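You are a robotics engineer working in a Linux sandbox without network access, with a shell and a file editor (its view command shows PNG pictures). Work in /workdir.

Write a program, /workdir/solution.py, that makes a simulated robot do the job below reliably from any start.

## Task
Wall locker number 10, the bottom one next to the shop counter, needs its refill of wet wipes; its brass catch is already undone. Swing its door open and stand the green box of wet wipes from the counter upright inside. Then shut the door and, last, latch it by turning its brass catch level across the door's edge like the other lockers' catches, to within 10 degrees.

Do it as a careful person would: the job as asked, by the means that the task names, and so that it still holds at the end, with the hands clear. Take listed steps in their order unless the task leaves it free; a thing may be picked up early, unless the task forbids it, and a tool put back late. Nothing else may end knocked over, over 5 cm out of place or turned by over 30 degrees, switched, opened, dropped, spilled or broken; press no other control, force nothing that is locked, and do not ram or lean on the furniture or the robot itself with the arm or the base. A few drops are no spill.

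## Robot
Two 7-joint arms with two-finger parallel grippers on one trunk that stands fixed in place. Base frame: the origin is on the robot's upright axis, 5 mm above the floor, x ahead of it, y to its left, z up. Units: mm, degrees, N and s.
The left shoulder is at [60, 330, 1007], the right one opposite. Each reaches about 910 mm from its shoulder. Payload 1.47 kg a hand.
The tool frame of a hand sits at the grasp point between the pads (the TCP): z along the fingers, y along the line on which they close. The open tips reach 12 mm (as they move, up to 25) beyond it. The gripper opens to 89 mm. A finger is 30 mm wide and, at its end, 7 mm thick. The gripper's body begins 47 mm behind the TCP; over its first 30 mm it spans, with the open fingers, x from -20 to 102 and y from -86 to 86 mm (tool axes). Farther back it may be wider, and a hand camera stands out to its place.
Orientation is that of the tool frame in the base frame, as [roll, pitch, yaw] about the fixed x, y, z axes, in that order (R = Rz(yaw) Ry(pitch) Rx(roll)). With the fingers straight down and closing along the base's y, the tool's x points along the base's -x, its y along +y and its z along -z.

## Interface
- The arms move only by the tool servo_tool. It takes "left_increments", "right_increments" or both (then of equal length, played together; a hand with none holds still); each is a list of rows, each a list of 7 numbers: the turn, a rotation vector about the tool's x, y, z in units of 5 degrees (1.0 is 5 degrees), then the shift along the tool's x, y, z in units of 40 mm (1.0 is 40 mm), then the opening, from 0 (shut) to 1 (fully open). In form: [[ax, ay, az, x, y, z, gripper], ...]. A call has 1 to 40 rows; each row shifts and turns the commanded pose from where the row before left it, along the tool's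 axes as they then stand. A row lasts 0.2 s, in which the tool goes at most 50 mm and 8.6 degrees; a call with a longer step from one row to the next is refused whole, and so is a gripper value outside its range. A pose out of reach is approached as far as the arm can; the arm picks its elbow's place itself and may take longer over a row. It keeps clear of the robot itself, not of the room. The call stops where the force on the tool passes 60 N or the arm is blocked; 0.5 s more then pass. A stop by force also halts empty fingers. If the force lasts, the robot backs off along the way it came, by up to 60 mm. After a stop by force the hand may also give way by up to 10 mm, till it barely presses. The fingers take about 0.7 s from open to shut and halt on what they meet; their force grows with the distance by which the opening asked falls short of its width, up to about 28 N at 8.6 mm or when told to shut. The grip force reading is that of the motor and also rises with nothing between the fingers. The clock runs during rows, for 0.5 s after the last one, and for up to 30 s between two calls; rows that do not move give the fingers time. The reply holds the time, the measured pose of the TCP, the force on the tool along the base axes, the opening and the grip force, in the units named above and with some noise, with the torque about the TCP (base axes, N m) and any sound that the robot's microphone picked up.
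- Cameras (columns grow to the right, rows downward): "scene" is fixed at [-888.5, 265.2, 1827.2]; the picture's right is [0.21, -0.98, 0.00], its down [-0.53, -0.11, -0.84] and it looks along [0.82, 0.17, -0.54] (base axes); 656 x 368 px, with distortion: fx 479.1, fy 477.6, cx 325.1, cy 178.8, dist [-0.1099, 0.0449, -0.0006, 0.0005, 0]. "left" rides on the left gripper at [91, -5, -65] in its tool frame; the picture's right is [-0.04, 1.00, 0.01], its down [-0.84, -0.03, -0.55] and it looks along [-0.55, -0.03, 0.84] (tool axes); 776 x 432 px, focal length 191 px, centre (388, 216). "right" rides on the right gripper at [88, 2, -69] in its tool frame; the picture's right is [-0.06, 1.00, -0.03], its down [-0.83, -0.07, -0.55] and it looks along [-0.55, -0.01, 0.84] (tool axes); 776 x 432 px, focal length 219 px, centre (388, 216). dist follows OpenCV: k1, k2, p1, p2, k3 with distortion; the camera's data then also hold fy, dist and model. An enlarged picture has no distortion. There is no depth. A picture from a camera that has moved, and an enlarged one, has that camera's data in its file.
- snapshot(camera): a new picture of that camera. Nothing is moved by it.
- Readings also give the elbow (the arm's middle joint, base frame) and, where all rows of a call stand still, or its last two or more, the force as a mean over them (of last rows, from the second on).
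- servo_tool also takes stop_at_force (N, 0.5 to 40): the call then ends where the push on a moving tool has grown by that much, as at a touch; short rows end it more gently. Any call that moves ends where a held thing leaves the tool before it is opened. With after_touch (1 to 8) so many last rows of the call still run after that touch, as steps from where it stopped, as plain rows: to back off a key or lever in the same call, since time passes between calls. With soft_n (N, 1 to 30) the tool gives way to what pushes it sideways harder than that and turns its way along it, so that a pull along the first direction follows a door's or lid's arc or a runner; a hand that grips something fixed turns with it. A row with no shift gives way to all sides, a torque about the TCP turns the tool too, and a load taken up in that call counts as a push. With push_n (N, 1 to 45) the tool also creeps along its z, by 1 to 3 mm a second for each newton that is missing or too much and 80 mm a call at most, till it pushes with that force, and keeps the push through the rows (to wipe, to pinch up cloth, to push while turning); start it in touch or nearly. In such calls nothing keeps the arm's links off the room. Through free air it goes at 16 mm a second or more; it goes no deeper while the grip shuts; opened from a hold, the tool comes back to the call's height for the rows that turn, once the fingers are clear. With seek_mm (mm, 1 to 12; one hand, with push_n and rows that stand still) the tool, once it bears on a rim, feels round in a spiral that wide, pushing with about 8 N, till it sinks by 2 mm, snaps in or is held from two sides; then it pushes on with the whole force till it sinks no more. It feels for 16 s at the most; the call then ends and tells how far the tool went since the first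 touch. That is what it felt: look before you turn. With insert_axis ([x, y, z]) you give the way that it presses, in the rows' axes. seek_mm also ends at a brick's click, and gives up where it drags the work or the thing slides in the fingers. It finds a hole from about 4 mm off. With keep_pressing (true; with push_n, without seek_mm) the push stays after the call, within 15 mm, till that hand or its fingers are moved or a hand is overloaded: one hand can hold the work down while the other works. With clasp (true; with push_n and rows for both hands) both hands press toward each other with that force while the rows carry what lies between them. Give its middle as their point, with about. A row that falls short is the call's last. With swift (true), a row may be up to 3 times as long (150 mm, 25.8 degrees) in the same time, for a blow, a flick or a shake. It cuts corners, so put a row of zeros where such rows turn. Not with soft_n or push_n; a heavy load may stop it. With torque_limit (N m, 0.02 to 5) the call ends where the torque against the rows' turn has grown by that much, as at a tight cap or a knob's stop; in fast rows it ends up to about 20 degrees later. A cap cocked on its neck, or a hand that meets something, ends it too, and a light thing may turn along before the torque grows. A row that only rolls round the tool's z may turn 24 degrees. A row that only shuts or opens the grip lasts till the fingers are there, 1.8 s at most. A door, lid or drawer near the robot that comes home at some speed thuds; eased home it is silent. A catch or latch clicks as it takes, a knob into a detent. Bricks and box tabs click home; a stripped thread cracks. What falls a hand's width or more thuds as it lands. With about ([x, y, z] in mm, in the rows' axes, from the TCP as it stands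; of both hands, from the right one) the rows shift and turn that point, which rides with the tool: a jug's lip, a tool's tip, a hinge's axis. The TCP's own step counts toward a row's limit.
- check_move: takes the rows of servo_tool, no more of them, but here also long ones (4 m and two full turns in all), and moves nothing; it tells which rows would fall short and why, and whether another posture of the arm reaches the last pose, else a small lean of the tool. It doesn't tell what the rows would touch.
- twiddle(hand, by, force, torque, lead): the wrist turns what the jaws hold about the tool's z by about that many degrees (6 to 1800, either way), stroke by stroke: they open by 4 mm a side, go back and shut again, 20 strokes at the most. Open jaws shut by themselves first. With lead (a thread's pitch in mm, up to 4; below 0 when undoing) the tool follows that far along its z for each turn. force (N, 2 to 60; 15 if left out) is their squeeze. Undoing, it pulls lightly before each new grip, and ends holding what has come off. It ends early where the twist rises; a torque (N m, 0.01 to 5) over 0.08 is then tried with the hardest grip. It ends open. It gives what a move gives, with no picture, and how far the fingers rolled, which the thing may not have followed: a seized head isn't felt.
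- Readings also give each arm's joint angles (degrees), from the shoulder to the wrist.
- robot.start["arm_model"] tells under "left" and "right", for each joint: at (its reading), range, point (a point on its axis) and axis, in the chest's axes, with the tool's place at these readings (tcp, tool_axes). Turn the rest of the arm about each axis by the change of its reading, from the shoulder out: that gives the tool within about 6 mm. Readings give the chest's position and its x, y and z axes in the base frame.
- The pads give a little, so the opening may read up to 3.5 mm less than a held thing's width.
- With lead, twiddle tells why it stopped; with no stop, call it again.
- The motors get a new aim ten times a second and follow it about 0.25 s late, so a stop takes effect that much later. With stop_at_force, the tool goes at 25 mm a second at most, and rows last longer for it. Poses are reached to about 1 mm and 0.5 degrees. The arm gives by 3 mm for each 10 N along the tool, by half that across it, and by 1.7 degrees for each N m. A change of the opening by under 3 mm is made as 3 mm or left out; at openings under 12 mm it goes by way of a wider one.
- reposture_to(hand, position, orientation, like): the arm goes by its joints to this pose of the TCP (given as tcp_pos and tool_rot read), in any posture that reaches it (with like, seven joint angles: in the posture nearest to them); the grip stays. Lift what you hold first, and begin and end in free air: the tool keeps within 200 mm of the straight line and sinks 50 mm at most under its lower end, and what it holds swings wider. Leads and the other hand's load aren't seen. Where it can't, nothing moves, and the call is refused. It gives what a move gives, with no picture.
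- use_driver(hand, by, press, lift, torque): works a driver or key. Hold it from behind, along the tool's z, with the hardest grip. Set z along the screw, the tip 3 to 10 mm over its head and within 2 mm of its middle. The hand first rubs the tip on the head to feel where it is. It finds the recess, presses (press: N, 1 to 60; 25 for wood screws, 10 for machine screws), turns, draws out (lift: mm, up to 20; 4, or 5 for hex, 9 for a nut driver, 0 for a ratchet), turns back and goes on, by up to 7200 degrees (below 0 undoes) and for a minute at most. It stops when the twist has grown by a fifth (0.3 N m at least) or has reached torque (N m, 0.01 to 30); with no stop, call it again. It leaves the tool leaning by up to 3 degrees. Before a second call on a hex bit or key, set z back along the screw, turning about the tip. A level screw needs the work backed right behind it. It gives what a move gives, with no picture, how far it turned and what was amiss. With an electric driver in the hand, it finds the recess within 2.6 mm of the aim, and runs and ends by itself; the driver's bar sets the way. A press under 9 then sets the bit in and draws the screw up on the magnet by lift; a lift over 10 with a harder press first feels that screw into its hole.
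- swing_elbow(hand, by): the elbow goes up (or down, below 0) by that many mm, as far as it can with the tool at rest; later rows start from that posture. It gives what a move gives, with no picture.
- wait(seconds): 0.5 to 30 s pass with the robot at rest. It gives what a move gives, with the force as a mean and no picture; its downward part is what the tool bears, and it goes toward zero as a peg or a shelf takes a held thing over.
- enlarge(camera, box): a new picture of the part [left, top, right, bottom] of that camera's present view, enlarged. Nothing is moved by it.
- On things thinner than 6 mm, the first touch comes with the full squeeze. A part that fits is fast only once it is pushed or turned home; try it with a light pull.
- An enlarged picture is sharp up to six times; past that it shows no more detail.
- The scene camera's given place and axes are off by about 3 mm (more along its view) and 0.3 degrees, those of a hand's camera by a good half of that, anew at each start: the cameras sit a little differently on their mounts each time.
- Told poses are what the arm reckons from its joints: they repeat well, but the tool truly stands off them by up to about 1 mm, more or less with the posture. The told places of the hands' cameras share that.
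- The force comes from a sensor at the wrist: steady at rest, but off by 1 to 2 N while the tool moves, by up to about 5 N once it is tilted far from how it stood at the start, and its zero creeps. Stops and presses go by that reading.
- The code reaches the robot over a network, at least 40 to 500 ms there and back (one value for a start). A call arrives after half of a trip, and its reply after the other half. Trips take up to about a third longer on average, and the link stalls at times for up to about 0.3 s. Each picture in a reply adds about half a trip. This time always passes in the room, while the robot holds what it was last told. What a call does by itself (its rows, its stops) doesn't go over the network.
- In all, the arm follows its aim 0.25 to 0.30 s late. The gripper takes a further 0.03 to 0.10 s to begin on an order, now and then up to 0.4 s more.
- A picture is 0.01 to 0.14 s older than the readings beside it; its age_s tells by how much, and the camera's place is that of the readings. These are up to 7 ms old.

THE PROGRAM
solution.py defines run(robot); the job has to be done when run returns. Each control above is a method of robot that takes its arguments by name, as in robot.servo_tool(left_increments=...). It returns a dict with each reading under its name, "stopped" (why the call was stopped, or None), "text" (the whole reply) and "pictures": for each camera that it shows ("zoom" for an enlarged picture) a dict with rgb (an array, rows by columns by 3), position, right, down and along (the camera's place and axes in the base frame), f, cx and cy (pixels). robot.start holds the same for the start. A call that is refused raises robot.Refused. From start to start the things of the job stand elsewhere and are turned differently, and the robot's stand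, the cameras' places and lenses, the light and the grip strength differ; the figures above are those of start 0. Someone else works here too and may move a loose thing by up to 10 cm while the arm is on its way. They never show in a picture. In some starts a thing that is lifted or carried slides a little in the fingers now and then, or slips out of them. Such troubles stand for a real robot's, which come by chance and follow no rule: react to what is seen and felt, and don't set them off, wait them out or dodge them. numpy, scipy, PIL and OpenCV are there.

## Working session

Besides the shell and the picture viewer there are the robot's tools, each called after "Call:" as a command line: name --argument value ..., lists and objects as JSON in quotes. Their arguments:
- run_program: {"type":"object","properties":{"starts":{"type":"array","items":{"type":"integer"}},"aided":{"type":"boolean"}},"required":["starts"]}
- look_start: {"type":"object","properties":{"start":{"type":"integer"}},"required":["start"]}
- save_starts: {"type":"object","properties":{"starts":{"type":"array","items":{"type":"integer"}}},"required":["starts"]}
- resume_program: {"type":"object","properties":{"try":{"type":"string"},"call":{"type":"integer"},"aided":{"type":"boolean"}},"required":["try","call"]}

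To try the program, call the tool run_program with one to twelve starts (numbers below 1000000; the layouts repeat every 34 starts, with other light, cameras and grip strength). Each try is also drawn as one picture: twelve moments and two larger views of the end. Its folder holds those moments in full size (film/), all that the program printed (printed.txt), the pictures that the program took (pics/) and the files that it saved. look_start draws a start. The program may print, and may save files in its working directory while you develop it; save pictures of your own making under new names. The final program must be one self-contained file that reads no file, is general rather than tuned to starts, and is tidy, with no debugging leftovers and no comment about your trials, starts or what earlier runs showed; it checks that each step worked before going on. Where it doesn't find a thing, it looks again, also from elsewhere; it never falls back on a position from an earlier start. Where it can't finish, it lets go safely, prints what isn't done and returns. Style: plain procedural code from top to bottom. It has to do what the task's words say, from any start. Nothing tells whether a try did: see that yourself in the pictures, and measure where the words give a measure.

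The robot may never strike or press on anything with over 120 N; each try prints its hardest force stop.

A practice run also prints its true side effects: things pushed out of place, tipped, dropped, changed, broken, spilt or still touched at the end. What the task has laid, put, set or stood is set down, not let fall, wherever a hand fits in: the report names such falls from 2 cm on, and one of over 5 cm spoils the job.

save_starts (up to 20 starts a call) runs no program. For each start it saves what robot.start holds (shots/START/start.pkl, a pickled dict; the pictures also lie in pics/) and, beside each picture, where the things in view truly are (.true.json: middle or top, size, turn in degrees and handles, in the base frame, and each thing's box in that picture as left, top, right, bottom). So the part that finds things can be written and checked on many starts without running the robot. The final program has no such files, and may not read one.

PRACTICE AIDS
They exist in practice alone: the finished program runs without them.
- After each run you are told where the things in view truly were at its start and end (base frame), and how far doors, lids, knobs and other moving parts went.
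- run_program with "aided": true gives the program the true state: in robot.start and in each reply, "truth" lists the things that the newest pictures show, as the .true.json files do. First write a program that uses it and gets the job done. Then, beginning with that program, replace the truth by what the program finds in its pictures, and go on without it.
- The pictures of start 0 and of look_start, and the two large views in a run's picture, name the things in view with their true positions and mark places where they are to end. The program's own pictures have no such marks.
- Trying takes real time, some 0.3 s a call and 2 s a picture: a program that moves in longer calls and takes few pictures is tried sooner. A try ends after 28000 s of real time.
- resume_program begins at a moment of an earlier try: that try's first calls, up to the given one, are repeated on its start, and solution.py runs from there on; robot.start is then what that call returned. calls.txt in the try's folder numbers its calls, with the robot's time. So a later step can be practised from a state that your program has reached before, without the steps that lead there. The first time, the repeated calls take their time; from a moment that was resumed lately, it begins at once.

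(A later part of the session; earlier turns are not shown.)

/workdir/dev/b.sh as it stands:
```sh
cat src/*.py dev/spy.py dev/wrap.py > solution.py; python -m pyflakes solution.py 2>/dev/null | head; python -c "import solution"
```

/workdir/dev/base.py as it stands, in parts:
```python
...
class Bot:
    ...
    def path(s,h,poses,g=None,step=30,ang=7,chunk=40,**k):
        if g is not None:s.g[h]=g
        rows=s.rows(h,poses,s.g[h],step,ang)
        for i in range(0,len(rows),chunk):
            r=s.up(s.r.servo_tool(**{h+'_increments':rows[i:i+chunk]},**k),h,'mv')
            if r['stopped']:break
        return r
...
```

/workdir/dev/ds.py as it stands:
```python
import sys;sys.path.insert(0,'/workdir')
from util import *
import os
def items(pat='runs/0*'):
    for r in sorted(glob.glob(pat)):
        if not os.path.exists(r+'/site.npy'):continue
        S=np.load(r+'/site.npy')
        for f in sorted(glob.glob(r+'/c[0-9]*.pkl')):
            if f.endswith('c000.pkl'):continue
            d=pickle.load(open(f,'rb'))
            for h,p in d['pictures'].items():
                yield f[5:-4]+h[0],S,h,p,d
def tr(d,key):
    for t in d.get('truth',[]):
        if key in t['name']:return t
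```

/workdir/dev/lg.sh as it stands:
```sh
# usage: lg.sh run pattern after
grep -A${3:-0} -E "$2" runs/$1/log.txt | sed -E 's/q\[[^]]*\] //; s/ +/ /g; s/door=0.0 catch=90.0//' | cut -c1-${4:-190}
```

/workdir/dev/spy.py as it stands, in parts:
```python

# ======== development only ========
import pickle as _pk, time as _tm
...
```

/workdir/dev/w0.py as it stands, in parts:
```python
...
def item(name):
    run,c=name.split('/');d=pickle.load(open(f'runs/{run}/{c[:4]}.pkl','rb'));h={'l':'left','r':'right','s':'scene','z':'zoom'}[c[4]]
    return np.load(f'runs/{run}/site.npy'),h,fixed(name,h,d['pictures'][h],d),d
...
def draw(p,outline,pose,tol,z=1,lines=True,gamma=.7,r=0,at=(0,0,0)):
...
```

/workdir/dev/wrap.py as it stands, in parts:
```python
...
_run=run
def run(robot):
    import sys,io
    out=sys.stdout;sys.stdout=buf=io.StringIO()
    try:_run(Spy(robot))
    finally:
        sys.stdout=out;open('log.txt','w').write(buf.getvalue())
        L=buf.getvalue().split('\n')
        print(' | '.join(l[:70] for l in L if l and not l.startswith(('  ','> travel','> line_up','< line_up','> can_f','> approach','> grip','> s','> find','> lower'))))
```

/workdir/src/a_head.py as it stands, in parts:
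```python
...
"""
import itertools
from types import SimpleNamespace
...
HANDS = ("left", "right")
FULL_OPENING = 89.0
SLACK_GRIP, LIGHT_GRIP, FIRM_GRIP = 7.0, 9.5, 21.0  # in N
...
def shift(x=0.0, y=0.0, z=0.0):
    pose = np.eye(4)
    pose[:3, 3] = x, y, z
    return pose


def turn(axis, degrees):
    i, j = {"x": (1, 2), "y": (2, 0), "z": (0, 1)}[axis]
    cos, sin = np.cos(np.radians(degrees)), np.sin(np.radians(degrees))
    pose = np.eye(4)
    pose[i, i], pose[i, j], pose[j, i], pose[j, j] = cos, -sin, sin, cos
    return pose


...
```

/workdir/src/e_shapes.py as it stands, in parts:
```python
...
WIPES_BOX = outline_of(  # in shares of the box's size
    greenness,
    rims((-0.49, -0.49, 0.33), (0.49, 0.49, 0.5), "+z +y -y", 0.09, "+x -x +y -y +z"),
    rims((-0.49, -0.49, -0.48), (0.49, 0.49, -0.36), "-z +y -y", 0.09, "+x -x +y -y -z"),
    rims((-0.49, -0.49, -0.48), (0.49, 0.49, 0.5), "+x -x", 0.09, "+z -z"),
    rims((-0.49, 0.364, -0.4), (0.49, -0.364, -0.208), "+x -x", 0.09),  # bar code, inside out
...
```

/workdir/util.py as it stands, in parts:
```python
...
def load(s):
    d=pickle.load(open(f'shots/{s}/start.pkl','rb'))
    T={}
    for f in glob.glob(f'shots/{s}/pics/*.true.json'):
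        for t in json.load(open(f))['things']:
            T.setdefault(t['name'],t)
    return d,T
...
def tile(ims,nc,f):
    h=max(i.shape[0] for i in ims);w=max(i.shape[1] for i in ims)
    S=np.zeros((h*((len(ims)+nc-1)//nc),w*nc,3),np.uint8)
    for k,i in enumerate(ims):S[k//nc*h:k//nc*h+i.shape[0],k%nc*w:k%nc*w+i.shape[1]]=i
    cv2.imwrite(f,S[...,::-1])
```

Call:
run_program --starts '[103,106]' --aided true

```text
start 103: the program crashed; ended at 13 s after 8 calls; force stops 0; side effects: none; picture: runs/019_start103/film.png
truly, at the start (base frame, mm): locker ten door middle [624.0, 244.0, 1139.0], turned to 0.0 degrees (shut 0.0, open 88.0); wet wipes box middle [382.0, 593.0, 935.0], turned -108.0 degrees; locker ten catch middle [605.0, 101.0, 1167.0], turned to 90.0 degrees (shut 0.0, open 90.0); locker eight door middle [615.0, -45.0, 1379.0], turned to 0.0 degrees (shut 0.0, open 88.0); locker seven catch middle [606.0, 110.0, 1398.0], turned to -0.0 degrees (shut 0.0, open 90.0); locker eleven door middle [615.0, -45.0, 1139.0], turned to 0.0 degrees (shut 0.0, open 88.0); locker eleven catch middle [596.0, -180.0, 1158.0], turned to -0.0 degrees (shut 0.0, open 90.0); locker eight catch middle [596.0, -180.0, 1398.0], turned to -0.0 degrees (shut 0.0, open 90.0); locker seven door middle [624.0, 244.0, 1379.0], turned to 0.0 degrees (shut 0.0, open 88.0)
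truly, at the end (base frame, mm): locker ten door middle [624.0, 244.0, 1139.0], turned to 0.0 degrees (shut 0.0, open 88.0); wet wipes box middle [382.0, 593.0, 935.0], turned -108.0 degrees; locker ten catch middle [605.0, 101.0, 1167.0], turned to 90.0 degrees (shut 0.0, open 90.0); locker seven catch middle [606.0, 110.0, 1398.0], turned to -0.0 degrees (shut 0.0, open 90.0); locker seven door middle [624.0, 244.0, 1379.0], turned to 0.0 degrees (shut 0.0, open 88.0); locker eleven door middle [615.0, -45.0, 1139.0], turned to 0.0 degrees (shut 0.0, open 88.0); locker eight door middle [615.0, -45.0, 1379.0], turned to 0.0 degrees (shut 0.0, open 88.0); locker eleven catch middle [596.0, -180.0, 1158.0], turned to -0.0 degrees (shut 0.0, open 90.0); locker eight catch middle [596.0, -180.0, 1398.0], turned to -0.0 degrees (shut 0.0, open 90.0); locker four door middle [624.0, 244.0, 1619.0], turned to 0.0 degrees (shut 0.0, open 88.0); card reader cancel key middle [241.0, 629.0, 897.0], slid to -0.0 (shut 0.0, open 2.0); card reader five key middle [268.0, 653.0, 903.0], slid to -0.0 (shut 0.0, open 2.0); card reader enter key middle [271.0, 617.0, 897.0], slid to -0.0 (shut 0.0, open 2.0); ticket button middle [300.0, 865.0, 977.0], slid to -0.0 (shut 0.0, open 4.0); locker five door middle [615.0, -45.0, 1619.0], turned to 0.0 degrees (shut 0.0, open 88.0); visit card middle [126.0, 659.0, 873.0], turned 29.0 degrees
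truly, parts that move: locker ten door turns from 0 (shut) to 88 (open) degrees: 0 at the start, 0 to 0 on the way, 0 at the end; locker ten catch turns from 0 (shut) to 90 (open) degrees: 90 at the start, 90 to 90 on the way, 90 at the end; locker eight door turns from 0 (shut) to 88 (open) degrees: 0 at the start, 0 to 0 on the way, 0 at the end; locker seven catch turns from 0 (shut) to 90 (open) degrees: -0 at the start, -0 to -0 on the way, -0 at the end; locker eleven door turns from 0 (shut) to 88 (open) degrees: 0 at the start, 0 to 0 on the way, 0 at the end; locker eleven catch turns from 0 (shut) to 90 (open) degrees: -0 at the start, -0 to -0 on the way, -0 at the end; locker eight catch turns from 0 (shut) to 90 (open) degrees: -0 at the start, -0 to -0 on the way, -0 at the end; locker seven door turns from 0 (shut) to 88 (open) degrees: 0 at the start, 0 to 0 on the way, 0 at the end

Traceback (most recent call last):
  File "solution.py", line 1524, in run
    try:_run(Spy(robot))
        ~~~~^^^^^^^^^^^^
  File "solution.py", line 1435, in run
    do_job(job)
    ~~~~~~^^^^^
  File "solution.py", line 1403, in do_job
    if job.repeats == MOST_ATTEMPTS:
                      ^^^^^^^^^^^^^
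NameError: name 'MOST_ATTEMPTS' is not defined

start 106: the program crashed; ended at 15 s after 7 calls; force stops 0; side effects: none; picture: runs/019_start106/film.png
truly, at the start (base frame, mm): locker ten door middle [675.0, -233.0, 1141.0], turned to 0.0 degrees (shut 0.0, open 88.0); wet wipes box middle [806.0, 125.0, 931.0], turned -60.0 degrees; locker ten catch middle [563.0, -325.0, 1169.0], turned to 90.0 degrees (shut 0.0, open 90.0); locker eight door middle [469.0, -437.0, 1381.0], turned to 0.0 degrees (shut 0.0, open 88.0); locker eleven door middle [469.0, -437.0, 1141.0], turned to 0.0 degrees (shut 0.0, open 88.0); locker seven catch middle [569.0, -318.0, 1400.0], turned to -0.0 degrees (shut 0.0, open 90.0); locker eleven catch middle [363.0, -523.0, 1160.0], turned to -0.0 degrees (shut 0.0, open 90.0); locker eight catch middle [363.0, -523.0, 1400.0], turned to -0.0 degrees (shut 0.0, open 90.0); locker seven door middle [675.0, -233.0, 1381.0], turned to 0.0 degrees (shut 0.0, open 88.0); locker nine door middle [263.0, -641.0, 1381.0], turned to 0.0 degrees (shut 0.0, open 88.0); locker twelve door middle [263.0, -641.0, 1141.0], turned to 0.0 degrees (shut 0.0, open 88.0); locker five door middle [469.0, -437.0, 1621.0], turned to 0.0 degrees (shut 0.0, open 88.0)
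truly, at the end (base frame, mm): locker ten door middle [675.0, -233.0, 1141.0], turned to 0.0 degrees (shut 0.0, open 88.0); wet wipes box middle [806.0, 125.0, 931.0], turned -60.0 degrees; locker ten catch middle [563.0, -325.0, 1169.0], turned to 90.0 degrees (shut 0.0, open 90.0); locker seven catch middle [569.0, -318.0, 1400.0], turned to -0.0 degrees (shut 0.0, open 90.0); locker seven door middle [675.0, -233.0, 1381.0], turned to 0.0 degrees (shut 0.0, open 88.0); locker eleven door middle [469.0, -437.0, 1141.0], turned to 0.0 degrees (shut 0.0, open 88.0); locker eight door middle [469.0, -437.0, 1381.0], turned to 0.0 degrees (shut 0.0, open 88.0); tub sealer lever middle [604.0, 673.0, 1215.0], turned to -0.0 degrees (shut 0.0, open 65.0); locker eleven catch middle [363.0, -523.0, 1160.0], turned to -0.0 degrees (shut 0.0, open 90.0); kitchen scale tare button middle [259.0, 704.0, 894.0], slid to -0.0 (shut 0.0, open 2.0)
truly, parts that move: locker ten door turns from 0 (shut) to 88 (open) degrees: 0 at the start, 0 to 0 on the way, 0 at the end; locker ten catch turns from 0 (shut) to 90 (open) degrees: 90 at the start, 90 to 90 on the way, 90 at the end; locker eight door turns from 0 (shut) to 88 (open) degrees: 0 at the start, 0 to 0 on the way, 0 at the end; locker eleven door turns from 0 (shut) to 88 (open) degrees: 0 at the start, 0 to 0 on the way, 0 at the end; locker seven catch turns from 0 (shut) to 90 (open) degrees: -0 at the start, -0 to -0 on the way, -0 at the end; locker eleven catch turns from 0 (shut) to 90 (open) degrees: -0 at the start, -0 to -0 on the way, -0 at the end; locker eight catch turns from 0 (shut) to 90 (open) degrees: -0 at the start, -0 to -0 on the way, -0 at the end; locker seven door turns from 0 (shut) to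 88 (open) degrees: 0 at the start, 0 to 0 on the way, 0 at the end

Traceback (most recent call last):
  File "solution.py", line 1524, in run
    try:_run(Spy(robot))
        ~~~~^^^^^^^^^^^^
  File "solution.py", line 1435, in run
    do_job(job)
    ~~~~~~^^^^^
  File "solution.py", line 1403, in do_job
    if job.repeats == MOST_ATTEMPTS:
                      ^^^^^^^^^^^^^
NameError: name 'MOST_ATTEMPTS' is not defined
```

```bash
cd /workdir && sed -i 's/^import itertools/import contextlib\nimport itertools/; s/^FULL_OPENING = 89.0/MOST_ATTEMPTS = 8  # at any one step\nFULL_OPENING = 89.0/' src/a_head.py && cat > dev/chk.py <<'E'
import ast,builtins,symtable,sys,re
src=open('solution.py').read();g={};exec(compile(src,'s','exec'),g);used=set()
def walk(t):
    for s in t.get_symbols():
        if s.is_global() and s.is_referenced():
            used.add(s.get_name())
            if s.get_name() not in g and not hasattr(builtins,s.get_name()):print('undefined',s.get_name(),t.get_name())
    for c in t.get_children():walk(c)
walk(symtable.symtable(src,'s','exec'))
print('unused',[n for n in g if n not in used and not n.startswith('_')])
main=src.split('# ======== dev')[0]
print('long',[i+1 for i,l in enumerate(main.split('\n')) if len(l)>100],'lines',main.count('\n'))
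fields=set(re.findall(r'job\.(\w+)',main));print('fields',[f for f in fields if not re.search(r'[ (]'+f+'=',main[main.index('def run('):])])
E
echo 'cat src/*.py dev/spy.py dev/wrap.py > solution.py; python dev/chk.py' > dev/b.sh; sh dev/b.sh; cat runs/019_start106/log.txt | cut -c1-200
```

```text
undefined y top
undefined place top
unused []
long [868, 919, 1421] lines 1448
fields []
> find_lockers
  = FINGERS sh 0.53 sc 44 [ 0.5  0.9 -2. ] 
  = FINGERS sh 0.57 sc 46 [ 0.1  0.8 -1.4] 
  = DOORS_FROM_AFAR sh 0.28 sc 21 [-169.1   53.     3.6    0.4] ERR [-858.6  253.9   13.6] 57.29
  = DOORS_FROM_AFAR sh 0.00 sc 0 [0. 0. 0. 0.] ERR [-1255.2  -369.1    10. ] -0.04
  = DOORS_FROM_AFAR sh 0.11 sc -8 [ 44.4 -38.7  -2.7  -0. ] ERR [-503.5 -863.     7.3] -57.30
  = DOORS_FROM_AFAR sh 0.70 sc 302 [13.6 29.8 -8.1 -0. ] ERR [-2.   1.5  1.9] 0.00
> survey_locker
> line_up a place to look from 89.0
> travel left
  #1 repos l t5 dev 12 p[-519.4   70.1  259.4] F[ 0.1  0.1 -0.1] T[0 1 0] w88.7/0.1 door=0.0 catch=90.0
  #2 repos l t7 dev 3 p[-716.2  161.2  275.3] F[ 0.2 -0.2  0.2] T[3 4 0] w88.7/0.2 door=0.0 catch=90.0
  #3 repos l t9 dev 4 p[-910.8  127.5  287.9] F[-0.1 -0.1  0. ] T[ 0 -1  0] w88.7/0.1 door=0.0 catch=90.0
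> travel right
  #4 repos r t11 dev 4 p[-216.7 -320.1  182.2] F[-1.1  0.3  0.9] T[ 0 -3  0] w88.7/0.0 door=0.0 catch=90.0
  #5 repos r t13 dev 4 p[-248.3 -229.   175.6] F[-1.5  0.6  1.4] T[  0  17 -11] w88.7/0.0 door=0.0 catch=90.0
> can_follow right
< line_up right 53  3
  #6 snapshot {'camera': 'right'}
  = FINGERS sh 0.67 sc 61 [ 0.3  0.9 -2.4] 
  = ALL_DOORS sh 0.74 sc 348 [ 3.2 -0.  -2.7  0.1] ERR [ 1.1  1.5 -0.8] 0.12
  = SHUT_DOOR sh 0.88 sc 110 [-0.5 -0.3  0.7 -0.7] ERR 0.7
  = SWUNG_DOOR sh 0.88 sc 110 [-0.5 -0.3  0.7 -0.7] ERR 0.7
  #7 enlarge {'camera': 'right', 'box': [328, 84, 429, 185]}
  = BRASS_CATCH sh 0.63 sc 64 [-0.1  0.   0.8 90.5] ERR 0.5
```

Call:
run_program --starts '[103,106]' --aided true

```text
start 103: the program ran to its end; ended at 235 s after 152 calls; force stops 0; side effects: none; picture: runs/020_start103/film.png
truly, at the start (base frame, mm): locker ten door middle [624.0, 244.0, 1139.0], turned to 0.0 degrees (shut 0.0, open 88.0); wet wipes box middle [382.0, 593.0, 935.0], turned -108.0 degrees; locker ten catch middle [605.0, 101.0, 1167.0], turned to 90.0 degrees (shut 0.0, open 90.0); locker eight door middle [615.0, -45.0, 1379.0], turned to 0.0 degrees (shut 0.0, open 88.0); locker seven catch middle [606.0, 110.0, 1398.0], turned to -0.0 degrees (shut 0.0, open 90.0); locker eleven door middle [615.0, -45.0, 1139.0], turned to 0.0 degrees (shut 0.0, open 88.0); locker eleven catch middle [596.0, -180.0, 1158.0], turned to -0.0 degrees (shut 0.0, open 90.0); locker eight catch middle [596.0, -180.0, 1398.0], turned to -0.0 degrees (shut 0.0, open 90.0); locker seven door middle [624.0, 244.0, 1379.0], turned to 0.0 degrees (shut 0.0, open 88.0)
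truly, at the end (base frame, mm): locker ten door middle [624.0, 244.0, 1139.0], turned to -0.0 degrees (shut 0.0, open 88.0); locker ten catch middle [606.0, 110.0, 1158.0], turned to -0.0 degrees (shut 0.0, open 90.0); coconut cologne bottle middle [231.0, -638.0, 1277.0], turned -179.0 degrees; strawberry cologne bottle middle [299.0, -639.0, 1277.0], turned -168.0 degrees; locker seven catch middle [606.0, 110.0, 1398.0], turned to -0.0 degrees (shut 0.0, open 90.0); coconut cologne bottle middle [163.0, -637.0, 1277.0], turned -165.0 degrees; locker seven door middle [624.0, 244.0, 1379.0], turned to 0.0 degrees (shut 0.0, open 88.0); strawberry cologne bottle middle [367.0, -642.0, 1277.0], turned -169.0 degrees; coconut cologne bottle middle [96.0, -636.0, 1277.0], turned -170.0 degrees; coconut cologne bottle middle [230.0, -708.0, 1277.0], turned 165.0 degrees; strawberry cologne bottle middle [298.0, -709.0, 1277.0], turned -174.0 degrees; locker eleven door middle [615.0, -45.0, 1139.0], turned to 0.0 degrees (shut 0.0, open 88.0); coconut cologne bottle middle [161.0, -705.0, 1277.0], turned -163.0 degrees; strawberry cologne bottle middle [437.0, -644.0, 1277.0], turned -175.0 degrees; locker eight door middle [615.0, -45.0, 1379.0], turned to 0.0 degrees (shut 0.0, open 88.0); strawberry cologne bottle middle [365.0, -714.0, 1277.0], turned 175.0 degrees
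truly, parts that move: locker ten door turns from 0 (shut) to 88 (open) degrees: 0 at the start, 0 to 84.6 on the way, -0 at the end; locker ten catch turns from 0 (shut) to 90 (open) degrees: 90 at the start, -0 to 90 on the way, -0 at the end; locker eight door turns from 0 (shut) to 88 (open) degrees: 0 at the start, 0 to 0 on the way, 0 at the end; locker seven catch turns from 0 (shut) to 90 (open) degrees: -0 at the start, -0 to -0 on the way, -0 at the end; locker eleven door turns from 0 (shut) to 88 (open) degrees: 0 at the start, 0 to 0 on the way, 0 at the end; locker eleven catch turns from 0 (shut) to 90 (open) degrees: -0 at the start, -0 to -0 on the way, -0 at the end; locker eight catch turns from 0 (shut) to 90 (open) degrees: -0 at the start, -0 to -0 on the way, -0 at the end; locker seven door turns from 0 (shut) to 88 (open) degrees: 0 at the start, 0 to 0 on the way, 0 at the end
> pick_up_box | > hand_over | > turn_catch | Done: locker 10 is filled and latched

start 106: the program ran to its end; ended at 475 s after 295 calls; force stops 0; side effects: wet wipes box tipped; wet wipes box on the floor; wet wipes box was dropped, not set down; picture: runs/020_start106/film.png
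truly, at the start (base frame, mm): locker ten door middle [675.0, -233.0, 1141.0], turned to 0.0 degrees (shut 0.0, open 88.0); wet wipes box middle [806.0, 125.0, 931.0], turned -60.0 degrees; locker ten catch middle [563.0, -325.0, 1169.0], turned to 90.0 degrees (shut 0.0, open 90.0); locker eight door middle [469.0, -437.0, 1381.0], turned to 0.0 degrees (shut 0.0, open 88.0); locker eleven door middle [469.0, -437.0, 1141.0], turned to 0.0 degrees (shut 0.0, open 88.0); locker seven catch middle [569.0, -318.0, 1400.0], turned to -0.0 degrees (shut 0.0, open 90.0); locker eleven catch middle [363.0, -523.0, 1160.0], turned to -0.0 degrees (shut 0.0, open 90.0); locker eight catch middle [363.0, -523.0, 1400.0], turned to -0.0 degrees (shut 0.0, open 90.0); locker seven door middle [675.0, -233.0, 1381.0], turned to 0.0 degrees (shut 0.0, open 88.0); locker nine door middle [263.0, -641.0, 1381.0], turned to 0.0 degrees (shut 0.0, open 88.0); locker twelve door middle [263.0, -641.0, 1141.0], turned to 0.0 degrees (shut 0.0, open 88.0); locker five door middle [469.0, -437.0, 1621.0], turned to 0.0 degrees (shut 0.0, open 88.0)
truly, at the end (base frame, mm): locker ten door middle [675.0, -233.0, 1141.0], turned to 0.0 degrees (shut 0.0, open 88.0); locker ten catch middle [563.0, -325.0, 1169.0], turned to 90.0 degrees (shut 0.0, open 90.0); locker nine door middle [263.0, -641.0, 1381.0], turned to 0.0 degrees (shut 0.0, open 88.0); locker eight catch middle [363.0, -523.0, 1400.0], turned to -0.0 degrees (shut 0.0, open 90.0); locker twelve door middle [263.0, -641.0, 1141.0], turned to 0.0 degrees (shut 0.0, open 88.0); locker nine catch middle [157.0, -727.0, 1400.0], turned to -0.0 degrees (shut 0.0, open 90.0); locker eleven catch middle [363.0, -523.0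, 1160.0], turned to -0.0 degrees (shut 0.0, open 90.0); card reader five key middle [699.0, 249.0, 905.0], slid to -0.0 (shut 0.0, open 2.0); card reader enter key middle [675.0, 222.0, 899.0], slid to -0.0 (shut 0.0, open 2.0); card reader middle [738.0, 265.0, 901.0], turned -68.0 degrees; locker twelve catch middle [157.0, -727.0, 1160.0], turned to -0.0 degrees (shut 0.0, open 90.0); card reader cancel key middle [663.0, 253.0, 899.0], slid to -0.0 (shut 0.0, open 2.0); till one key middle [1028.0, 199.0, 1036.0], slid to -0.0 (shut 0.0, open 2.0); till five key middle [1061.0, 198.0, 1043.0], slid to -0.0 (shut 0.0, open 2.0); locker eight door middle [469.0, -437.0, 1381.0], turned to 0.0 degrees (shut 0.0, open 88.0); strawberry cologne bottle middle [-72.0, -749.0, 1279.0], turned 141.0 degrees
truly, parts that move: locker ten door turns from 0 (shut) to 88 (open) degrees: 0 at the start, 0 to 0 on the way, 0 at the end; locker ten catch turns from 0 (shut) to 90 (open) degrees: 90 at the start, 90 to 90 on the way, 90 at the end; locker eight door turns from 0 (shut) to 88 (open) degrees: 0 at the start, 0 to 0 on the way, 0 at the end; locker eleven door turns from 0 (shut) to 88 (open) degrees: 0 at the start, 0 to 0 on the way, 0 at the end; locker seven catch turns from 0 (shut) to 90 (open) degrees: -0 at the start, -0 to -0 on the way, -0 at the end; locker eleven catch turns from 0 (shut) to 90 (open) degrees: -0 at the start, -0 to -0 on the way, -0 at the end; locker eight catch turns from 0 (shut) to 90 (open) degrees: -0 at the start, -0 to -0 on the way, -0 at the end; locker seven door turns from 0 (shut) to 88 (open) degrees: 0 at the start, 0 to 0 on the way, 0 at the end
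> pick_up_box | > hand_over | Trying again: the box slipped out of the hand | > pick_up_box | < spot_box FALSE | < spot_box FALSE | < spot_box FALSE | < spot_box FALSE | < spot_box FALSE | < spot_box FALSE | < spot_box FALSE | Trying again: could not find the box standing on the counter | > pick_up_box | < spot_box FALSE | < spot_box FALSE | < spot_box FALSE | < spot_box FALSE | < spot_box FALSE | < spot_box FALSE | < spot_box FALSE | Trying again: could not find the box standing on the counter | > pick_up_box | < spot_box FALSE | < spot_box FALSE | < spot_box FALSE | < spot_box FALSE | < spot_box FALSE | < spot_box FALSE | < spot_box FALSE | Trying again: could not find the box standing on the counter | > pick_up_box | < spot_box FALSE | < spot_box FALSE | < spot_box FALSE | < spot_box FALSE | < spot_box FALSE | < spot_box FALSE | < spot_box FALSE | Trying again: could not find the box standing on the counter | > pick_up_box | < spot_box FALSE | < spot_box FALSE | < spot_box FALSE | < spot_box FALSE | < spot_box FALSE | < spot_box FALSE | < spot_box FALSE | Trying again: could not find the box standing on the counter | > pick_up_box | < spot_box FALSE | < spot_box FALSE | < spot_box FALSE | < spot_box FALSE | < spot_box FALSE | < spot_box FALSE | < spot_box FALSE | Trying again: could not find the box standing on the counter | > pick_up_box | < spot_box FALSE | < spot_box FALSE | < spot_box FALSE | < spot_box FALSE | < spot_box FALSE | < spot_box FALSE | < spot_box FALSE | Trying again: could not find the box standing on the counter | Stopping: gave up on the step pick_up_box | > put_box_back | Not done: the wipes are not in the locker, the catch is not latched
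```

```bash
cd /workdir && sh dev/lg.sh 020_start106 "> pick_up_box" 100 | head -100 | sed -E 's/T\[[^]]*\] //'
```

```text
> pick_up_box
> spot_box scene
 #8 snapshot {'camera': 'scene'}
 #9 enlarge {'camera': 'scene', 'box': [134, 219, 312, 368]}
 = WIPES_BOX sh 0.90 sc 130 [ 18.4 -5.9 -0.1 -15.1 -3.8 -0.6] ERR [-3.8 1.5 -0.4] yaw -0.3 size [1.5 0.6] tilt 0/0
> line_up the box 89.0
> travel left
 #10 repos l t18 dev 0 p[-668.2 217.5 313.1] F[ 0.8 -0.2 -0.1] w88.7/0.1 
 #11 repos l t20 dev 1 p[-423.8 278.8 171.1] F[0.6 0.2 0. ] w88.7/0.0 
 #12 repos l t22 dev 1 p[-223.3 230.9 9.3] F[ 0.3 0.8 -0.5] w88.7/0.1 
> can_follow left
< line_up left 168 (0, 52, [-19.0, 0.0, 36.0], False) 17
> approach_box left
> sight_box left
 #13 snapshot {'camera': 'left'}
 = FINGERS sh 0.47 sc 34 [-0.1 1.4 -0.2] 
 = WIPES_BOX sh 0.86 sc 73 [ 3.8 -1.1 -0.3 -0.2 -0.3 0. ] ERR [-0.4 -0.5 -0.7] yaw -0.5 size [1.2 0.6] tilt 0/0
> can_follow left
 #14 servo l t26 n2 p[-205.2 223.4 -18.2] F[-0.2 0.5 -1.6] w88.7/0.0 
> sight_box left
 #15 snapshot {'camera': 'left'}
 = FINGERS sh 0.39 sc 24 [-3.7 2.3 2. ] 
 = WIPES_BOX sh 0.86 sc 78 [-0.2 0.1 0.2 0.1 -0.1 0.2] ERR [-0.6 -0.3 -0.2] yaw -0.4 size [1.1 0.7] tilt 0/0
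> can_follow left
 #16 servo l t30 n4 p[-175.2 216.8 -62.6] F[ 0.4 0.5 -1. ] w88.7/0.0 
> grip_squarely left 0
 #17 servo l t31 n2 p[-175.2 216.5 -61.8] F[ 0.1 0.9 -1.1] w86.0/0.0 
 #18 servo l t33 n2 p[-175.2 216.5 -61.9] F[ 0.2 0.8 -1. ] w82.8/0.1 
 #19 servo l t34 n2 p[-175.3 216.5 -61.9] F[-0. 0.8 -1.3] w79.9/0.0 
 #20 servo l t36 n2 p[-175.3 216.5 -61.9] F[-0. 0.8 -1.1] w76.9/0.1 
 #21 servo l t37 n2 p[-175.3 216.5 -61.9] F[ 0.1 0.7 -1. ] w74.0/0.0 
 #22 servo l t38 n2 p[-175.2 216.4 -61.9] F[-0. 0.8 -1.1] w70.7/0.0 
 #23 servo l t40 n2 p[-175.4 216.8 -60.5] F[-0.4 0.6 2.4] w64.8/19.1 
 #24 servo l t41 n1 p[-175.7 216.4 -59. ] F[ 0.2 0.5 -1.4] w67.7/0.0  the held thing left the tool
 #25 servo l t42 n2 p[-175.7 216.6 -59. ] F[ 0.3 0.8 -1. ] w66.1/3.3 
 #26 servo l t44 n2 p[-175.7 216.6 -58.8] F[ 0.2 0.6 -0.7] w65.2/6.1 
 #27 servo l t46 n2 p[-175.8 216.5 -58.8] F[-0.1 0.6 -1.1] w65.2/7.9 
 #28 servo l t47 n2 p[-175.8 216.5 -58.8] F[ 0.2 1.1 -0.7] w64.8/9.7 
 #29 servo l t49 n3 p[-176.2 216.2 -38.3] F[ 0.1 0.6 -3. ] w64.8/10.4 
 #30 servo l t51 n5 p[-175.2 217. 6. ] F[-0.1 1.7 -2.8] w64.8/10.5 
> hand_over
> sight_box left
 #31 snapshot {'camera': 'left'}
 = WIPES_BOX sh 0.82 sc 69 [-1.7 0.6 7.8 0.4 1.3 0.1] ERR [ 2.1 -1.3 -5.6] yaw -0.1 size [1.1 0.7] tilt 1/0
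 #32 servo r t53 n2 p[-247.9 -228.5 174.9] F[-0.8 0.9 1. ] w88.7/0.1 
> travel right
 #33 repos r t56 dev 1 p[-104.6 -391.8 195.3] F[-0.8 -0.6 0.8] w88.7/0.0 
 #34 repos r t58 dev 0 p[ -98.8 -553.7 222.2] F[-1.1 -0.6 0.9] w88.7/0.0 
 #35 repos r t60 dev 2 p[-177.1 -638.4 259.7] F[-0.6 -0. -0.1] w88.7/0.0 
 #36 repos r t62 dev 2 p[-167.1 -660. 262.2] F[-0.5 0.2 0.1] w88.7/0.1 
 #37 repos r t64 dev 2 p[-154.3 -691.4 270.9] F[-0.1 0.5 -0.1] w88.7/0.2 
> travel left
 #38 repos l t66 dev 1 p[-228.7 77.8 114.2] F[-0.1 0.4 -2.7] w64.8/10.5 
 #39 repos l t67 dev 1 p[-307.6 -65.4 142.3] F[-0.2 0.6 -2.8] w64.8/10.5 
 #40 repos l t69 dev 1 p[-390. -169.8 95.6] F[-0.3 0.8 -2.7] w64.8/10.8 
> travel right
 #41 repos r t71 dev 4 p[-142.1 -621.6 244.8] F[-0. 0.4 0.3] w88.7/0.1 
 #42 repos r t73 dev 1 p[-148.3 -550. 220. ] F[-0.1 0.6 -0.2] w88.7/0.0 
 #43 repos r t75 dev 0 p[-172.1 -484.1 195.8] F[ 0.3 0.8 -0.1] w88.7/0.0 
 #44 repos r t77 dev 1 p[-209.8 -426.2 174.3] F[0.6 0.6 0. ] w88.7/0.0 
 #45 repos r t78 dev 0 p[-234.1 -365.6 154.8] F[ 1. 1.1 -0.3] w88.7/0.0 
 #46 repos r t80 dev 1 p[-260.7 -314.8 140.3] F[ 0.7 0.7 -0.3] w88.7/0.0 
 #47 repos r t82 dev 2 p[-284.9 -274.5 125.8] F[ 1. 1.1 -0.5] w88.7/0.0 
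> approach_box right
> sight_box right
 #48 snapshot {'camera': 'left'}
 #49 snapshot {'camera': 'right'}
 = FINGERS sh 0.41 sc 28 [ 0.6 1.2 -2.9] 
 = WIPES_BOX sh 0.55 sc 86 [-8.4 0.1 -7. -0.2 1.1 0.3] ERR [-5.3 4.9 -5. ] yaw -0.4 size [1.1 0.7] tilt 1/1
> can_follow right
 #50 servo r t88 n4 p[-330. -231.3 99.8] F[ 1.3 1.1 -0.2] w88.7/0.0 
> sight_box right
 #51 snapshot {'camera': 'left'}
 #52 snapshot {'camera': 'right'}
 = FINGERS sh 0.51 sc 42 [ 0.5 1. -2.9] 
 = WIPES_BOX sh 0.66 sc 124 [-0.7 0.2 -0.7 -0.6 -0.4 -0.3] ERR [-6.7 5.4 -4.9] yaw -0.5 size [1.1 0.7] tilt 1/1
> can_follow right
 #53 servo r t93 n4 p[-360.1 -201.2 73.6] F[ 4.1 -1. 1.1] w88.7/0.0 
 #54 servo r t94 n2 p[-360.1 -201. 73.3] F[ 3.5 -1.2 1.9] w86.0/0.0 
 #55 servo r t96 n2 p[-360.2 -200.7 73.6] F[ 3.8 -1.4 1.5] w82.8/0.0 
 #56 servo r t97 n2 p[-360.4 -201.2 73.3] F[ 4.8 -0.5 1.1] w79.9/0.3 
 #57 servo r t98 n2 p[-360.2 -201. 73.6] F[ 4.4 -0.8 1.1] w79.2/4.8 
 #58 servo r t100 n2 p[-360.1 -201.4 73.4] F[ 4. -0.4 1.2] w78.8/6.0 
 #59 servo r t102 n2 p[-359.8 -200.7 73.3] F[ 4.2 -1. 1.6] w78.5/7.7 
 #60 servo r t103 n2 p[-359.9 -200.7 73.3] F[ 4.4 -1. 1.5] w78.5/7.3 
 #61 servo r t105 n2 p[-360. -200.7 73.4] F[ 5.2 -1.2 1.6] w78.5/10.9 
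 #62 servo l t107 n2 p[-392.4 -168.2 94.3] F[-0.3 0.4 -0.8] w88.4/0.0  the held thing left the tool
 #63 servo r t108 n2 p[-362.3 -200.7 72.7] F[ 1.1 1. -0.4] w70.0/0.1  heard: thud
 #64 servo r t110 n2 p[-362.3 -200.7 72.7] F[ 1. 1. -0.3] w67.1/0.2 
 #65 servo r t111 n2 p[-362.3 -200.7 72.7] F[ 1.1 1. -0.4] w64.1/0.1 
 #66 servo r t112 n2 p[-362.3 -200.7 72.7] F[ 1.2 0.9 -0.4] w61.2/0.0 
 #67 servo r t114 n2 p[-362.3 -200.7 72.7] F[ 1.2 1.1 -0.4] w58.0/0.0 
Trying again: the box slipped out of the hand
> pick_up_box
> spot_box scene
 #68 snapshot {'camera': 'scene'}
 #69 enlarge {'camera': 'scene', 'box': [0, 203, 104, 368]}
 = WIPES_BOX sh 0.11 sc -10 [-29.8 31.9 -0.1 89.5 -0.5 -0.3] ERR [330.1 531.5 902.2] yaw 8.3 size [0.6 0.5] tilt 0/90
< spot_box FALSE
> travel left
```

```bash
cd /workdir && grep -E "^  = |^> (sw|turn|stow|hand)" runs/020_start103/log.txt | grep -v AFAR | sed -E 's/ +/ /g' | cut -c1-150
```

```text
 = FINGERS sh 0.77 sc 71 [ 2.5 -0.2 -2. ] 
 = FINGERS sh 0.75 sc 66 [ 1.5 1.4 -0. ] 
 = FINGERS sh 0.85 sc 81 [ 2.8 0.1 -2.1] 
 = ALL_DOORS sh 0.78 sc 337 [ 1.5 2.1 -4. -0. ] ERR [0.6 1.5 0.6] 0.12
 = SHUT_DOOR sh 0.89 sc 132 [ 0. 0.1 0.6 -0.5] ERR 0.5
 = SWUNG_DOOR sh 0.89 sc 132 [ 0. 0.1 0.6 -0.5] ERR 0.5
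 = BRASS_CATCH sh 0.58 sc 59 [ 0. -0.5 0.6 90. ] ERR -0.0
 = WIPES_BOX sh 0.81 sc 107 [-17.3 7.1 0. 73.6 6.3 -6.4] ERR [-0.1 -3.5 1.4] yaw -0.1 size [1.6 0.5] tilt 0/0
 = FINGERS sh 0.45 sc 31 [1.4 2.2 0.4] 
 = WIPES_BOX sh 0.79 sc 96 [ 2.3 0.6 -0.8 0. -0.7 0.2] ERR [ 0.1 -1.1 0.2] yaw -0.1 size [0.7 0.7] tilt 0/0
 = FINGERS sh 0.46 sc 32 [1.4 2.4 0.1] 
 = WIPES_BOX sh 0.85 sc 109 [ 0.1 0.1 -0.7 -0.1 -0.1 -0.3] ERR [ 0. -1. 0.2] yaw -0.2 size [0.6 0.5] tilt 0/0
> hand_over
 = WIPES_BOX sh 0.84 sc 101 [-0.7 0.8 2. -0. 0.5 -0. ] ERR [-0.4 0.6 -1.2] yaw -0.1 size [0.6 0.5] tilt 1/1
 = FINGERS sh 0.42 sc 28 [ 2.1 -0.2 -2.1] 
 = WIPES_BOX sh 0.83 sc 191 [-0.3 -0.6 -0.7 0.1 -0.4 0.8] ERR [-0.3 -0. -0.7] yaw -0.8 size [0.6 0.5] tilt 0/0
 = FINGERS sh 0.26 sc 9 [ 2.6 -0. -1.2] 
 = WIPES_BOX sh 0.80 sc 197 [ 0.1 0. 0. 0.1 -0.1 0.1] ERR [-0.5 0. -0.7] yaw -1.0 size [0.6 0.5] tilt 0/0
> swing_door 84.0
 = ALL_DOORS sh 0.83 sc 423 [-0.1 0.8 -0.1 -0. ] ERR [0.5 2.3 0.5] 0.10
 = SHUT_DOOR sh 0.75 sc 68 [ 0.3 -0.3 0. -0. ] ERR 0.0
 = SWUNG_DOOR sh 0.75 sc 68 [ 0.3 -0.3 0. -0. ] ERR 0.0
 = BRASS_CATCH sh 0.43 sc 38 [ 0.9 -1.2 0.9 91.3] ERR 1.3
 = OTHER_DOORS sh 0.09 sc -51 [ 0.6 -0.3 -0.4 0. ] ERR [1.1 2. 0.1] 0.11
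 = SHUT_DOOR sh 0.00 sc 0 [0. 0. 0. 0.] ERR -84.4
 = SWUNG_DOOR sh 0.63 sc 53 [ 0.3 -0.7 0. -84.2] ERR -0.2
> stow_box
 = WIPES_BOX sh 0.80 sc 103 [ 0.3 -0.1 -0.1 0. 0.2 0.2] ERR [-1.1 0.1 0.2] yaw -3.0 size [0.6 0.5] tilt 70/70
 = WIPES_BOX sh 0.83 sc 111 [-0.2 -0.2 1.2 -0.4 0.5 -0.3] ERR [ 0.2 0.3 -1.7] yaw -0.1 size [0.6 0.5] tilt 1/0
 = WIPES_BOX sh 0.85 sc 111 [-0. 0.4 -0.6 -0.2 -0.5 0.1] ERR [0.2 0.1 0. ] yaw -0.5 size [0.6 0.5] tilt 1/1
 = FINGERS sh 0.29 sc 13 [ 2.4 0.5 -3.2] 
 = WIPES_BOX sh 0.79 sc 91 [ 5.1 -4. -1.7 3.4 -0.5 0.4] ERR [-6. 2.4 -1.1] yaw 2.7 size [0. 0.7] tilt 0/0
> swing_door 0
 = OTHER_DOORS sh 0.00 sc -9 [0. 0. 0. 0.] ERR [0.5 2.3 0.5] 0.10
 = SHUT_DOOR sh 0.04 sc -20 [ -0.6 -1. -0. -77.5] ERR -6.9
 = SWUNG_DOOR sh 0.81 sc 91 [ -0.3 -1.7 0.7 -84.4] ERR 0.0
 = ALL_DOORS sh 0.72 sc 160 [-0.4 -1.4 -1.1 0.1] ERR [ 0.1 0.9 -0.6] 0.17
 = SHUT_DOOR sh 0.86 sc 92 [-0.1 -0.1 0. 0. ] ERR -0.0
 = SWUNG_DOOR sh 0.87 sc 93 [-0.2 -0.2 0. 0.1] ERR -0.1
 = BRASS_CATCH sh 0.48 sc 51 [ 0.7 -1.6 -1.1 92.1] ERR 2.1
> turn_catch
 = ALL_DOORS sh 0.80 sc 291 [0. 0.4 0.3 0.1] ERR [ 0. 1.3 -0.3] 0.23
 = SHUT_DOOR sh 0.83 sc 131 [-0.2 -0.1 0.5 -0.3] ERR 0.3
 = SWUNG_DOOR sh 0.83 sc 131 [-0.2 -0.1 0.5 -0.3] ERR 0.3
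 = BRASS_CATCH sh 0.76 sc 87 [-1.3 -0.6 0. 89.9] ERR -0.1
 = ALL_DOORS sh 0.71 sc 259 [0.2 0.3 0.8 0.2] ERR [0.1 1.6 0.6] 0.38
 = SHUT_DOOR sh 0.87 sc 86 [-0.1 0.4 0.1 -0.1] ERR 0.1
 = SWUNG_DOOR sh 0.87 sc 86 [-0.1 0.4 0.1 -0.1] ERR 0.1
 = BRASS_CATCH sh 0.77 sc 89 [-1.7 -0.1 0.1 -0. ] ERR -0.0
 = FINGERS sh 0.78 sc 71 [ 1.7 1.7 -0.4] 
 = ALL_DOORS sh 0.66 sc 220 [ 0.6 -1.5 -1.3 -0.2] ERR [ 0.9 0. -0.7] 0.16
 = SHUT_DOOR sh 0.87 sc 94 [-0.7 1.3 1. -0.6] ERR 0.6
 = SWUNG_DOOR sh 0.58 sc 56 [ -0. -0. 0.7 -13.4] ERR 13.4
 = BRASS_CATCH sh 0.54 sc 53 [ 0.8 -0.3 -0.7 -0. ] ERR -0.0
```

```bash
cd /workdir && export OMP_NUM_THREADS=1 OPENBLAS_NUM_THREADS=1 && cat > dev/x7.py <<'E'
from w0 import *
ims=[]
for n in sys.argv[1:]:
    S,h,p,d=item(n);B=tr(d,'wipes');P=shift(*B['centre'])@turn('z',B['yaw'])@np.diag([*B['size'],1])
    print(d['state']['mount_errors'],B)
    ims.append(draw(p,WIPES_BOX,P,2,1.5,r=250))
tile(ims,3,'pics/r.png')
E
python dev/x7.py 020_start106/c031l 020_start106/c048l 020_start106/c049r 020_start106/c051l 020_start106/c052r 020_start106/c015l | cut -c1-300
```

```text
{'left': [], 'right': [(np.float64(0.3251445865151978), np.float64(0.6326759866187637), np.float64(-2.2991323382974467))]} {'name': 'wet wipes box', 'centre': [807.0, 124.0, 996.0], 'size': [114.0, 69.0, 114.0], 'yaw': -60.0, 'tilt': 0, 'foot_top_z': [939.0, 1054.0]}
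{'left': [], 'right': [(np.float64(0.3251445865151978), np.float64(0.6326759866187637), np.float64(-2.2991323382974467))]} {'name': 'wet wipes box', 'centre': [370.0, 3.0, 1086.0], 'size': [114.0, 69.0, 114.0], 'yaw': -90.0, 'tilt': 1, 'foot_top_z': [1028.0, 1144.0]}
{'left': [], 'right': [(np.float64(0.3251445865151978), np.float64(0.6326759866187637), np.float64(-2.2991323382974467))]} {'name': 'wet wipes box', 'centre': [370.0, 3.0, 1086.0], 'size': [114.0, 69.0, 114.0], 'yaw': -90.0, 'tilt': 1, 'foot_top_z': [1028.0, 1144.0]}
{'left': [], 'right': [(np.float64(0.3251445865151978), np.float64(0.6326759866187637), np.float64(-2.2991323382974467))]} {'name': 'wet wipes box', 'centre': [370.0, 3.0, 1086.0], 'size': [114.0, 69.0, 114.0], 'yaw': -90.0, 'tilt': 1, 'foot_top_z': [1028.0, 1144.0]}
{'left': [], 'right': [(np.float64(0.3251445865151978), np.float64(0.6326759866187637), np.float64(-2.2991323382974467))]} {'name': 'wet wipes box', 'centre': [370.0, 3.0, 1086.0], 'size': [114.0, 69.0, 114.0], 'yaw': -90.0, 'tilt': 1, 'foot_top_z': [1028.0, 1144.0]}
{'left': [], 'right': [(np.float64(0.3251445865151978), np.float64(0.6326759866187637), np.float64(-2.2991323382974467))]} {'name': 'wet wipes box', 'centre': [806.0, 125.0, 931.0], 'size': [114.0, 69.0, 114.0], 'yaw': -60.0, 'tilt': 0, 'foot_top_z': [874.0, 988.0]}
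```

View /workdir/pics/r.png

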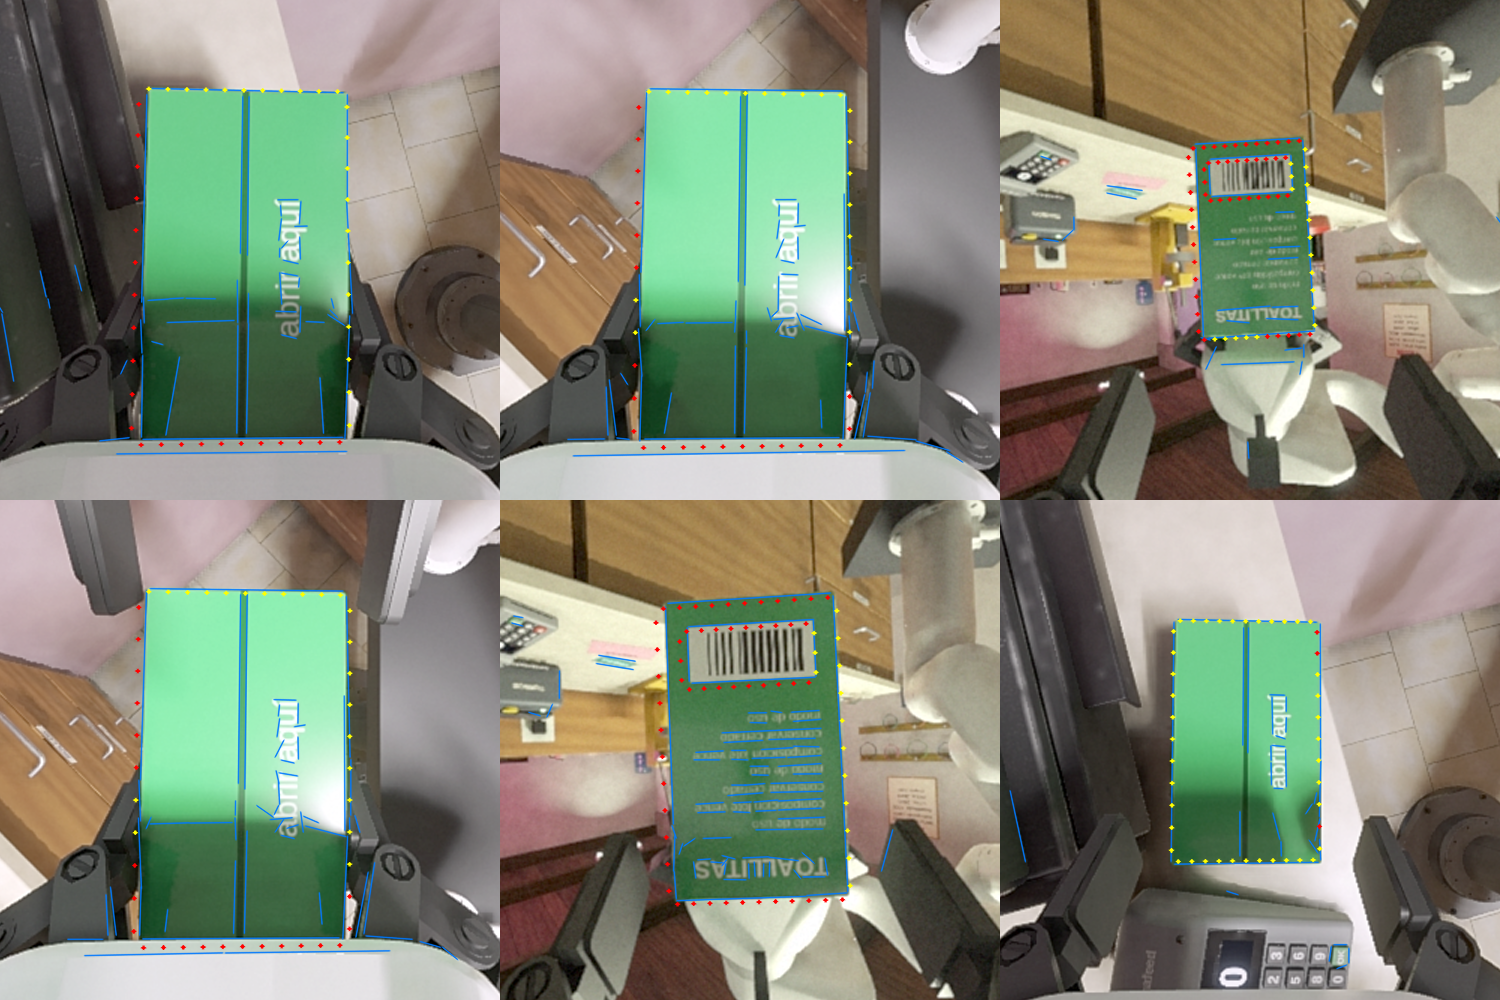

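```bash
cd /workdir && python - <<'E'
import glob,re,pickle,os
for f in sorted(glob.glob('runs/0*/log.txt')+glob.glob('runs/00*/printed.txt')):
    txt=open(f).read();T=None
    for c in sorted(glob.glob(os.path.dirname(f)+'/c0*.pkl'))[:2]:
        for t in pickle.load(open(c,'rb')).get('truth',[]):
            if 'wipes' in t['name']:T=t['size'][1]
    seq={'l':[],'r':[]}
    for m in re.finditer(r'#(\d+) servo (\w) .* w([\d.]+)/([\d.]+)',txt):seq[m[2]].append((int(m[1]),float(m[3]),float(m[4])))
    out=[]
    for h,s in seq.items():
        for i in range(1,len(s)):
            if s[i][2]>1 and s[i-1][2]<1 and 55<s[i][1] and s[i-1][1]<88:
                out.append(f"{s[i-1][1]}>"+' '.join(f'{a[1]}/{a[2]:.0f}' for a in s[i:i+4]))
    if out:print(f[5:-8][:14],T,' | '.join(out[:3]))
E
grep -n "" runs/020_start106/calls.txt | sed -n 22,26p | cut -c1-300
```

```text
013_start0 75.0 76.9>73.9/3 72.9/8 72.9/8 72.9/9 | 78.5>73.9/3 76.9/0 73.3/4 73.3/4 | 76.9>73.3/4 73.3/4 72.9/7 72.3/6
013_start11 71.0 70.8>69.6/8 70.8/0 69.6/12 69.1/12 | 70.8>69.6/12 69.1/12 69.6/12 72.0/0 | 73.7>70.1/7 69.6/6 70.1/7 73.7/0
013_start4 69.0 69.8>67.9/5 70.6/0 67.1/10 68.2/2 | 70.6>67.1/10 68.2/2 67.1/15 67.1/14 | 71.0>65.5/6 68.2/0 65.1/9 66.3/1
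013_start42 67.0 82.8>75.6/3 71.9/3 68.5/0 68.5/12 | 68.5>68.5/12 67.9/10 67.6/10 71.6/1 | 74.4>71.6/6 68.8/1 69.1/1 75.3/0
013_start5 75.0 79.9>77.5/3 80.5/0 77.2/7 74.8/2 | 80.5>77.2/7 74.8/2 75.6/5 80.7/0 | 79.7>75.9/3 78.8/0 75.6/5 74.5/2
013_start8 67.0 72.9>71.4/4 71.4/4 70.6/6 70.6/6 | 72.9>68.2/4 71.4/0 68.2/6 66.7/2 | 71.4>68.2/6 66.7/2 66.7/1 72.2/1
015_start0 75.0 74.2>72.9/7 72.9/8 72.3/10 72.3/10
015_start5 75.0 76.7>72.9/24 74.0/1 73.7/7 73.2/8
015_start6 69.0 70.8>65.2/21 69.6/1 66.7/0 65.2/3 | 66.7>65.2/3 64.4/7 64.4/8 64.4/7
015_start8 67.0 67.9>66.3/3 65.1/6 64.4/8 64.4/8 | 80.0>77.6/2 76.0/3 74.1/3 72.2/3 | 64.7>62.4/1 61.6/6 61.6/8 61.6/9
015_start9 68.0 83.2>81.5/4 81.3/7 81.3/8 81.3/8 | 86.1>85.6/6 85.6/6 85.3/8 85.3/8
018_start0 75.0 76.9>73.9/2 73.3/6 72.9/7 72.9/8 | 80.5>78.9/3 78.5/7 78.5/12 78.5/15 | 71.0>69.6/4 69.3/10 69.3/13 69.3/16
018_start10 66.0 65.3>64.0/8 64.0/13 88.8/0 88.8/0 | 68.0>65.3/2 64.4/11 64.4/10 64.4/13 | 65.3>64.0/8 63.7/12 63.7/12 63.7/12
018_start12 69.0 80.0>79.2/6 79.2/9 79.2/11 78.8/11 | 76.8>74.4/2 73.2/5 73.2/8 73.2/11 | 80.0>77.2/1 74.8/1 72.8/3 70.8/3
018_start6 69.0 67.9>66.1/3 66.1/7 66.1/8 65.5/8 | 67.6>66.4/5 66.4/7 66.1/8 66.1/10 | 71.3>68.7/1 66.7/3 66.4/6 66.4/7
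018_start9 68.0 79.9>78.0/3 77.5/6 77.2/6 77.2/7 | 70.7>69.9/5 69.9/7 69.9/8 69.7/10
020_start103 65.0 65.2>64.7/9 64.7/9 64.7/10 64.7/9
020_start106 69.0 70.7>64.8/19 67.7/0 66.1/3 65.2/6 | 67.7>66.1/3 65.2/6 65.2/8 64.8/10 | 79.9>79.2/5 78.8/6 78.5/8 78.5/7
22:22 38.5 s servo_tool
23:23 40.1 s servo_tool
24:24 41.1 s servo_tool
25:25 42.4 s servo_tool
26:26 43.9 s servo_tool
```

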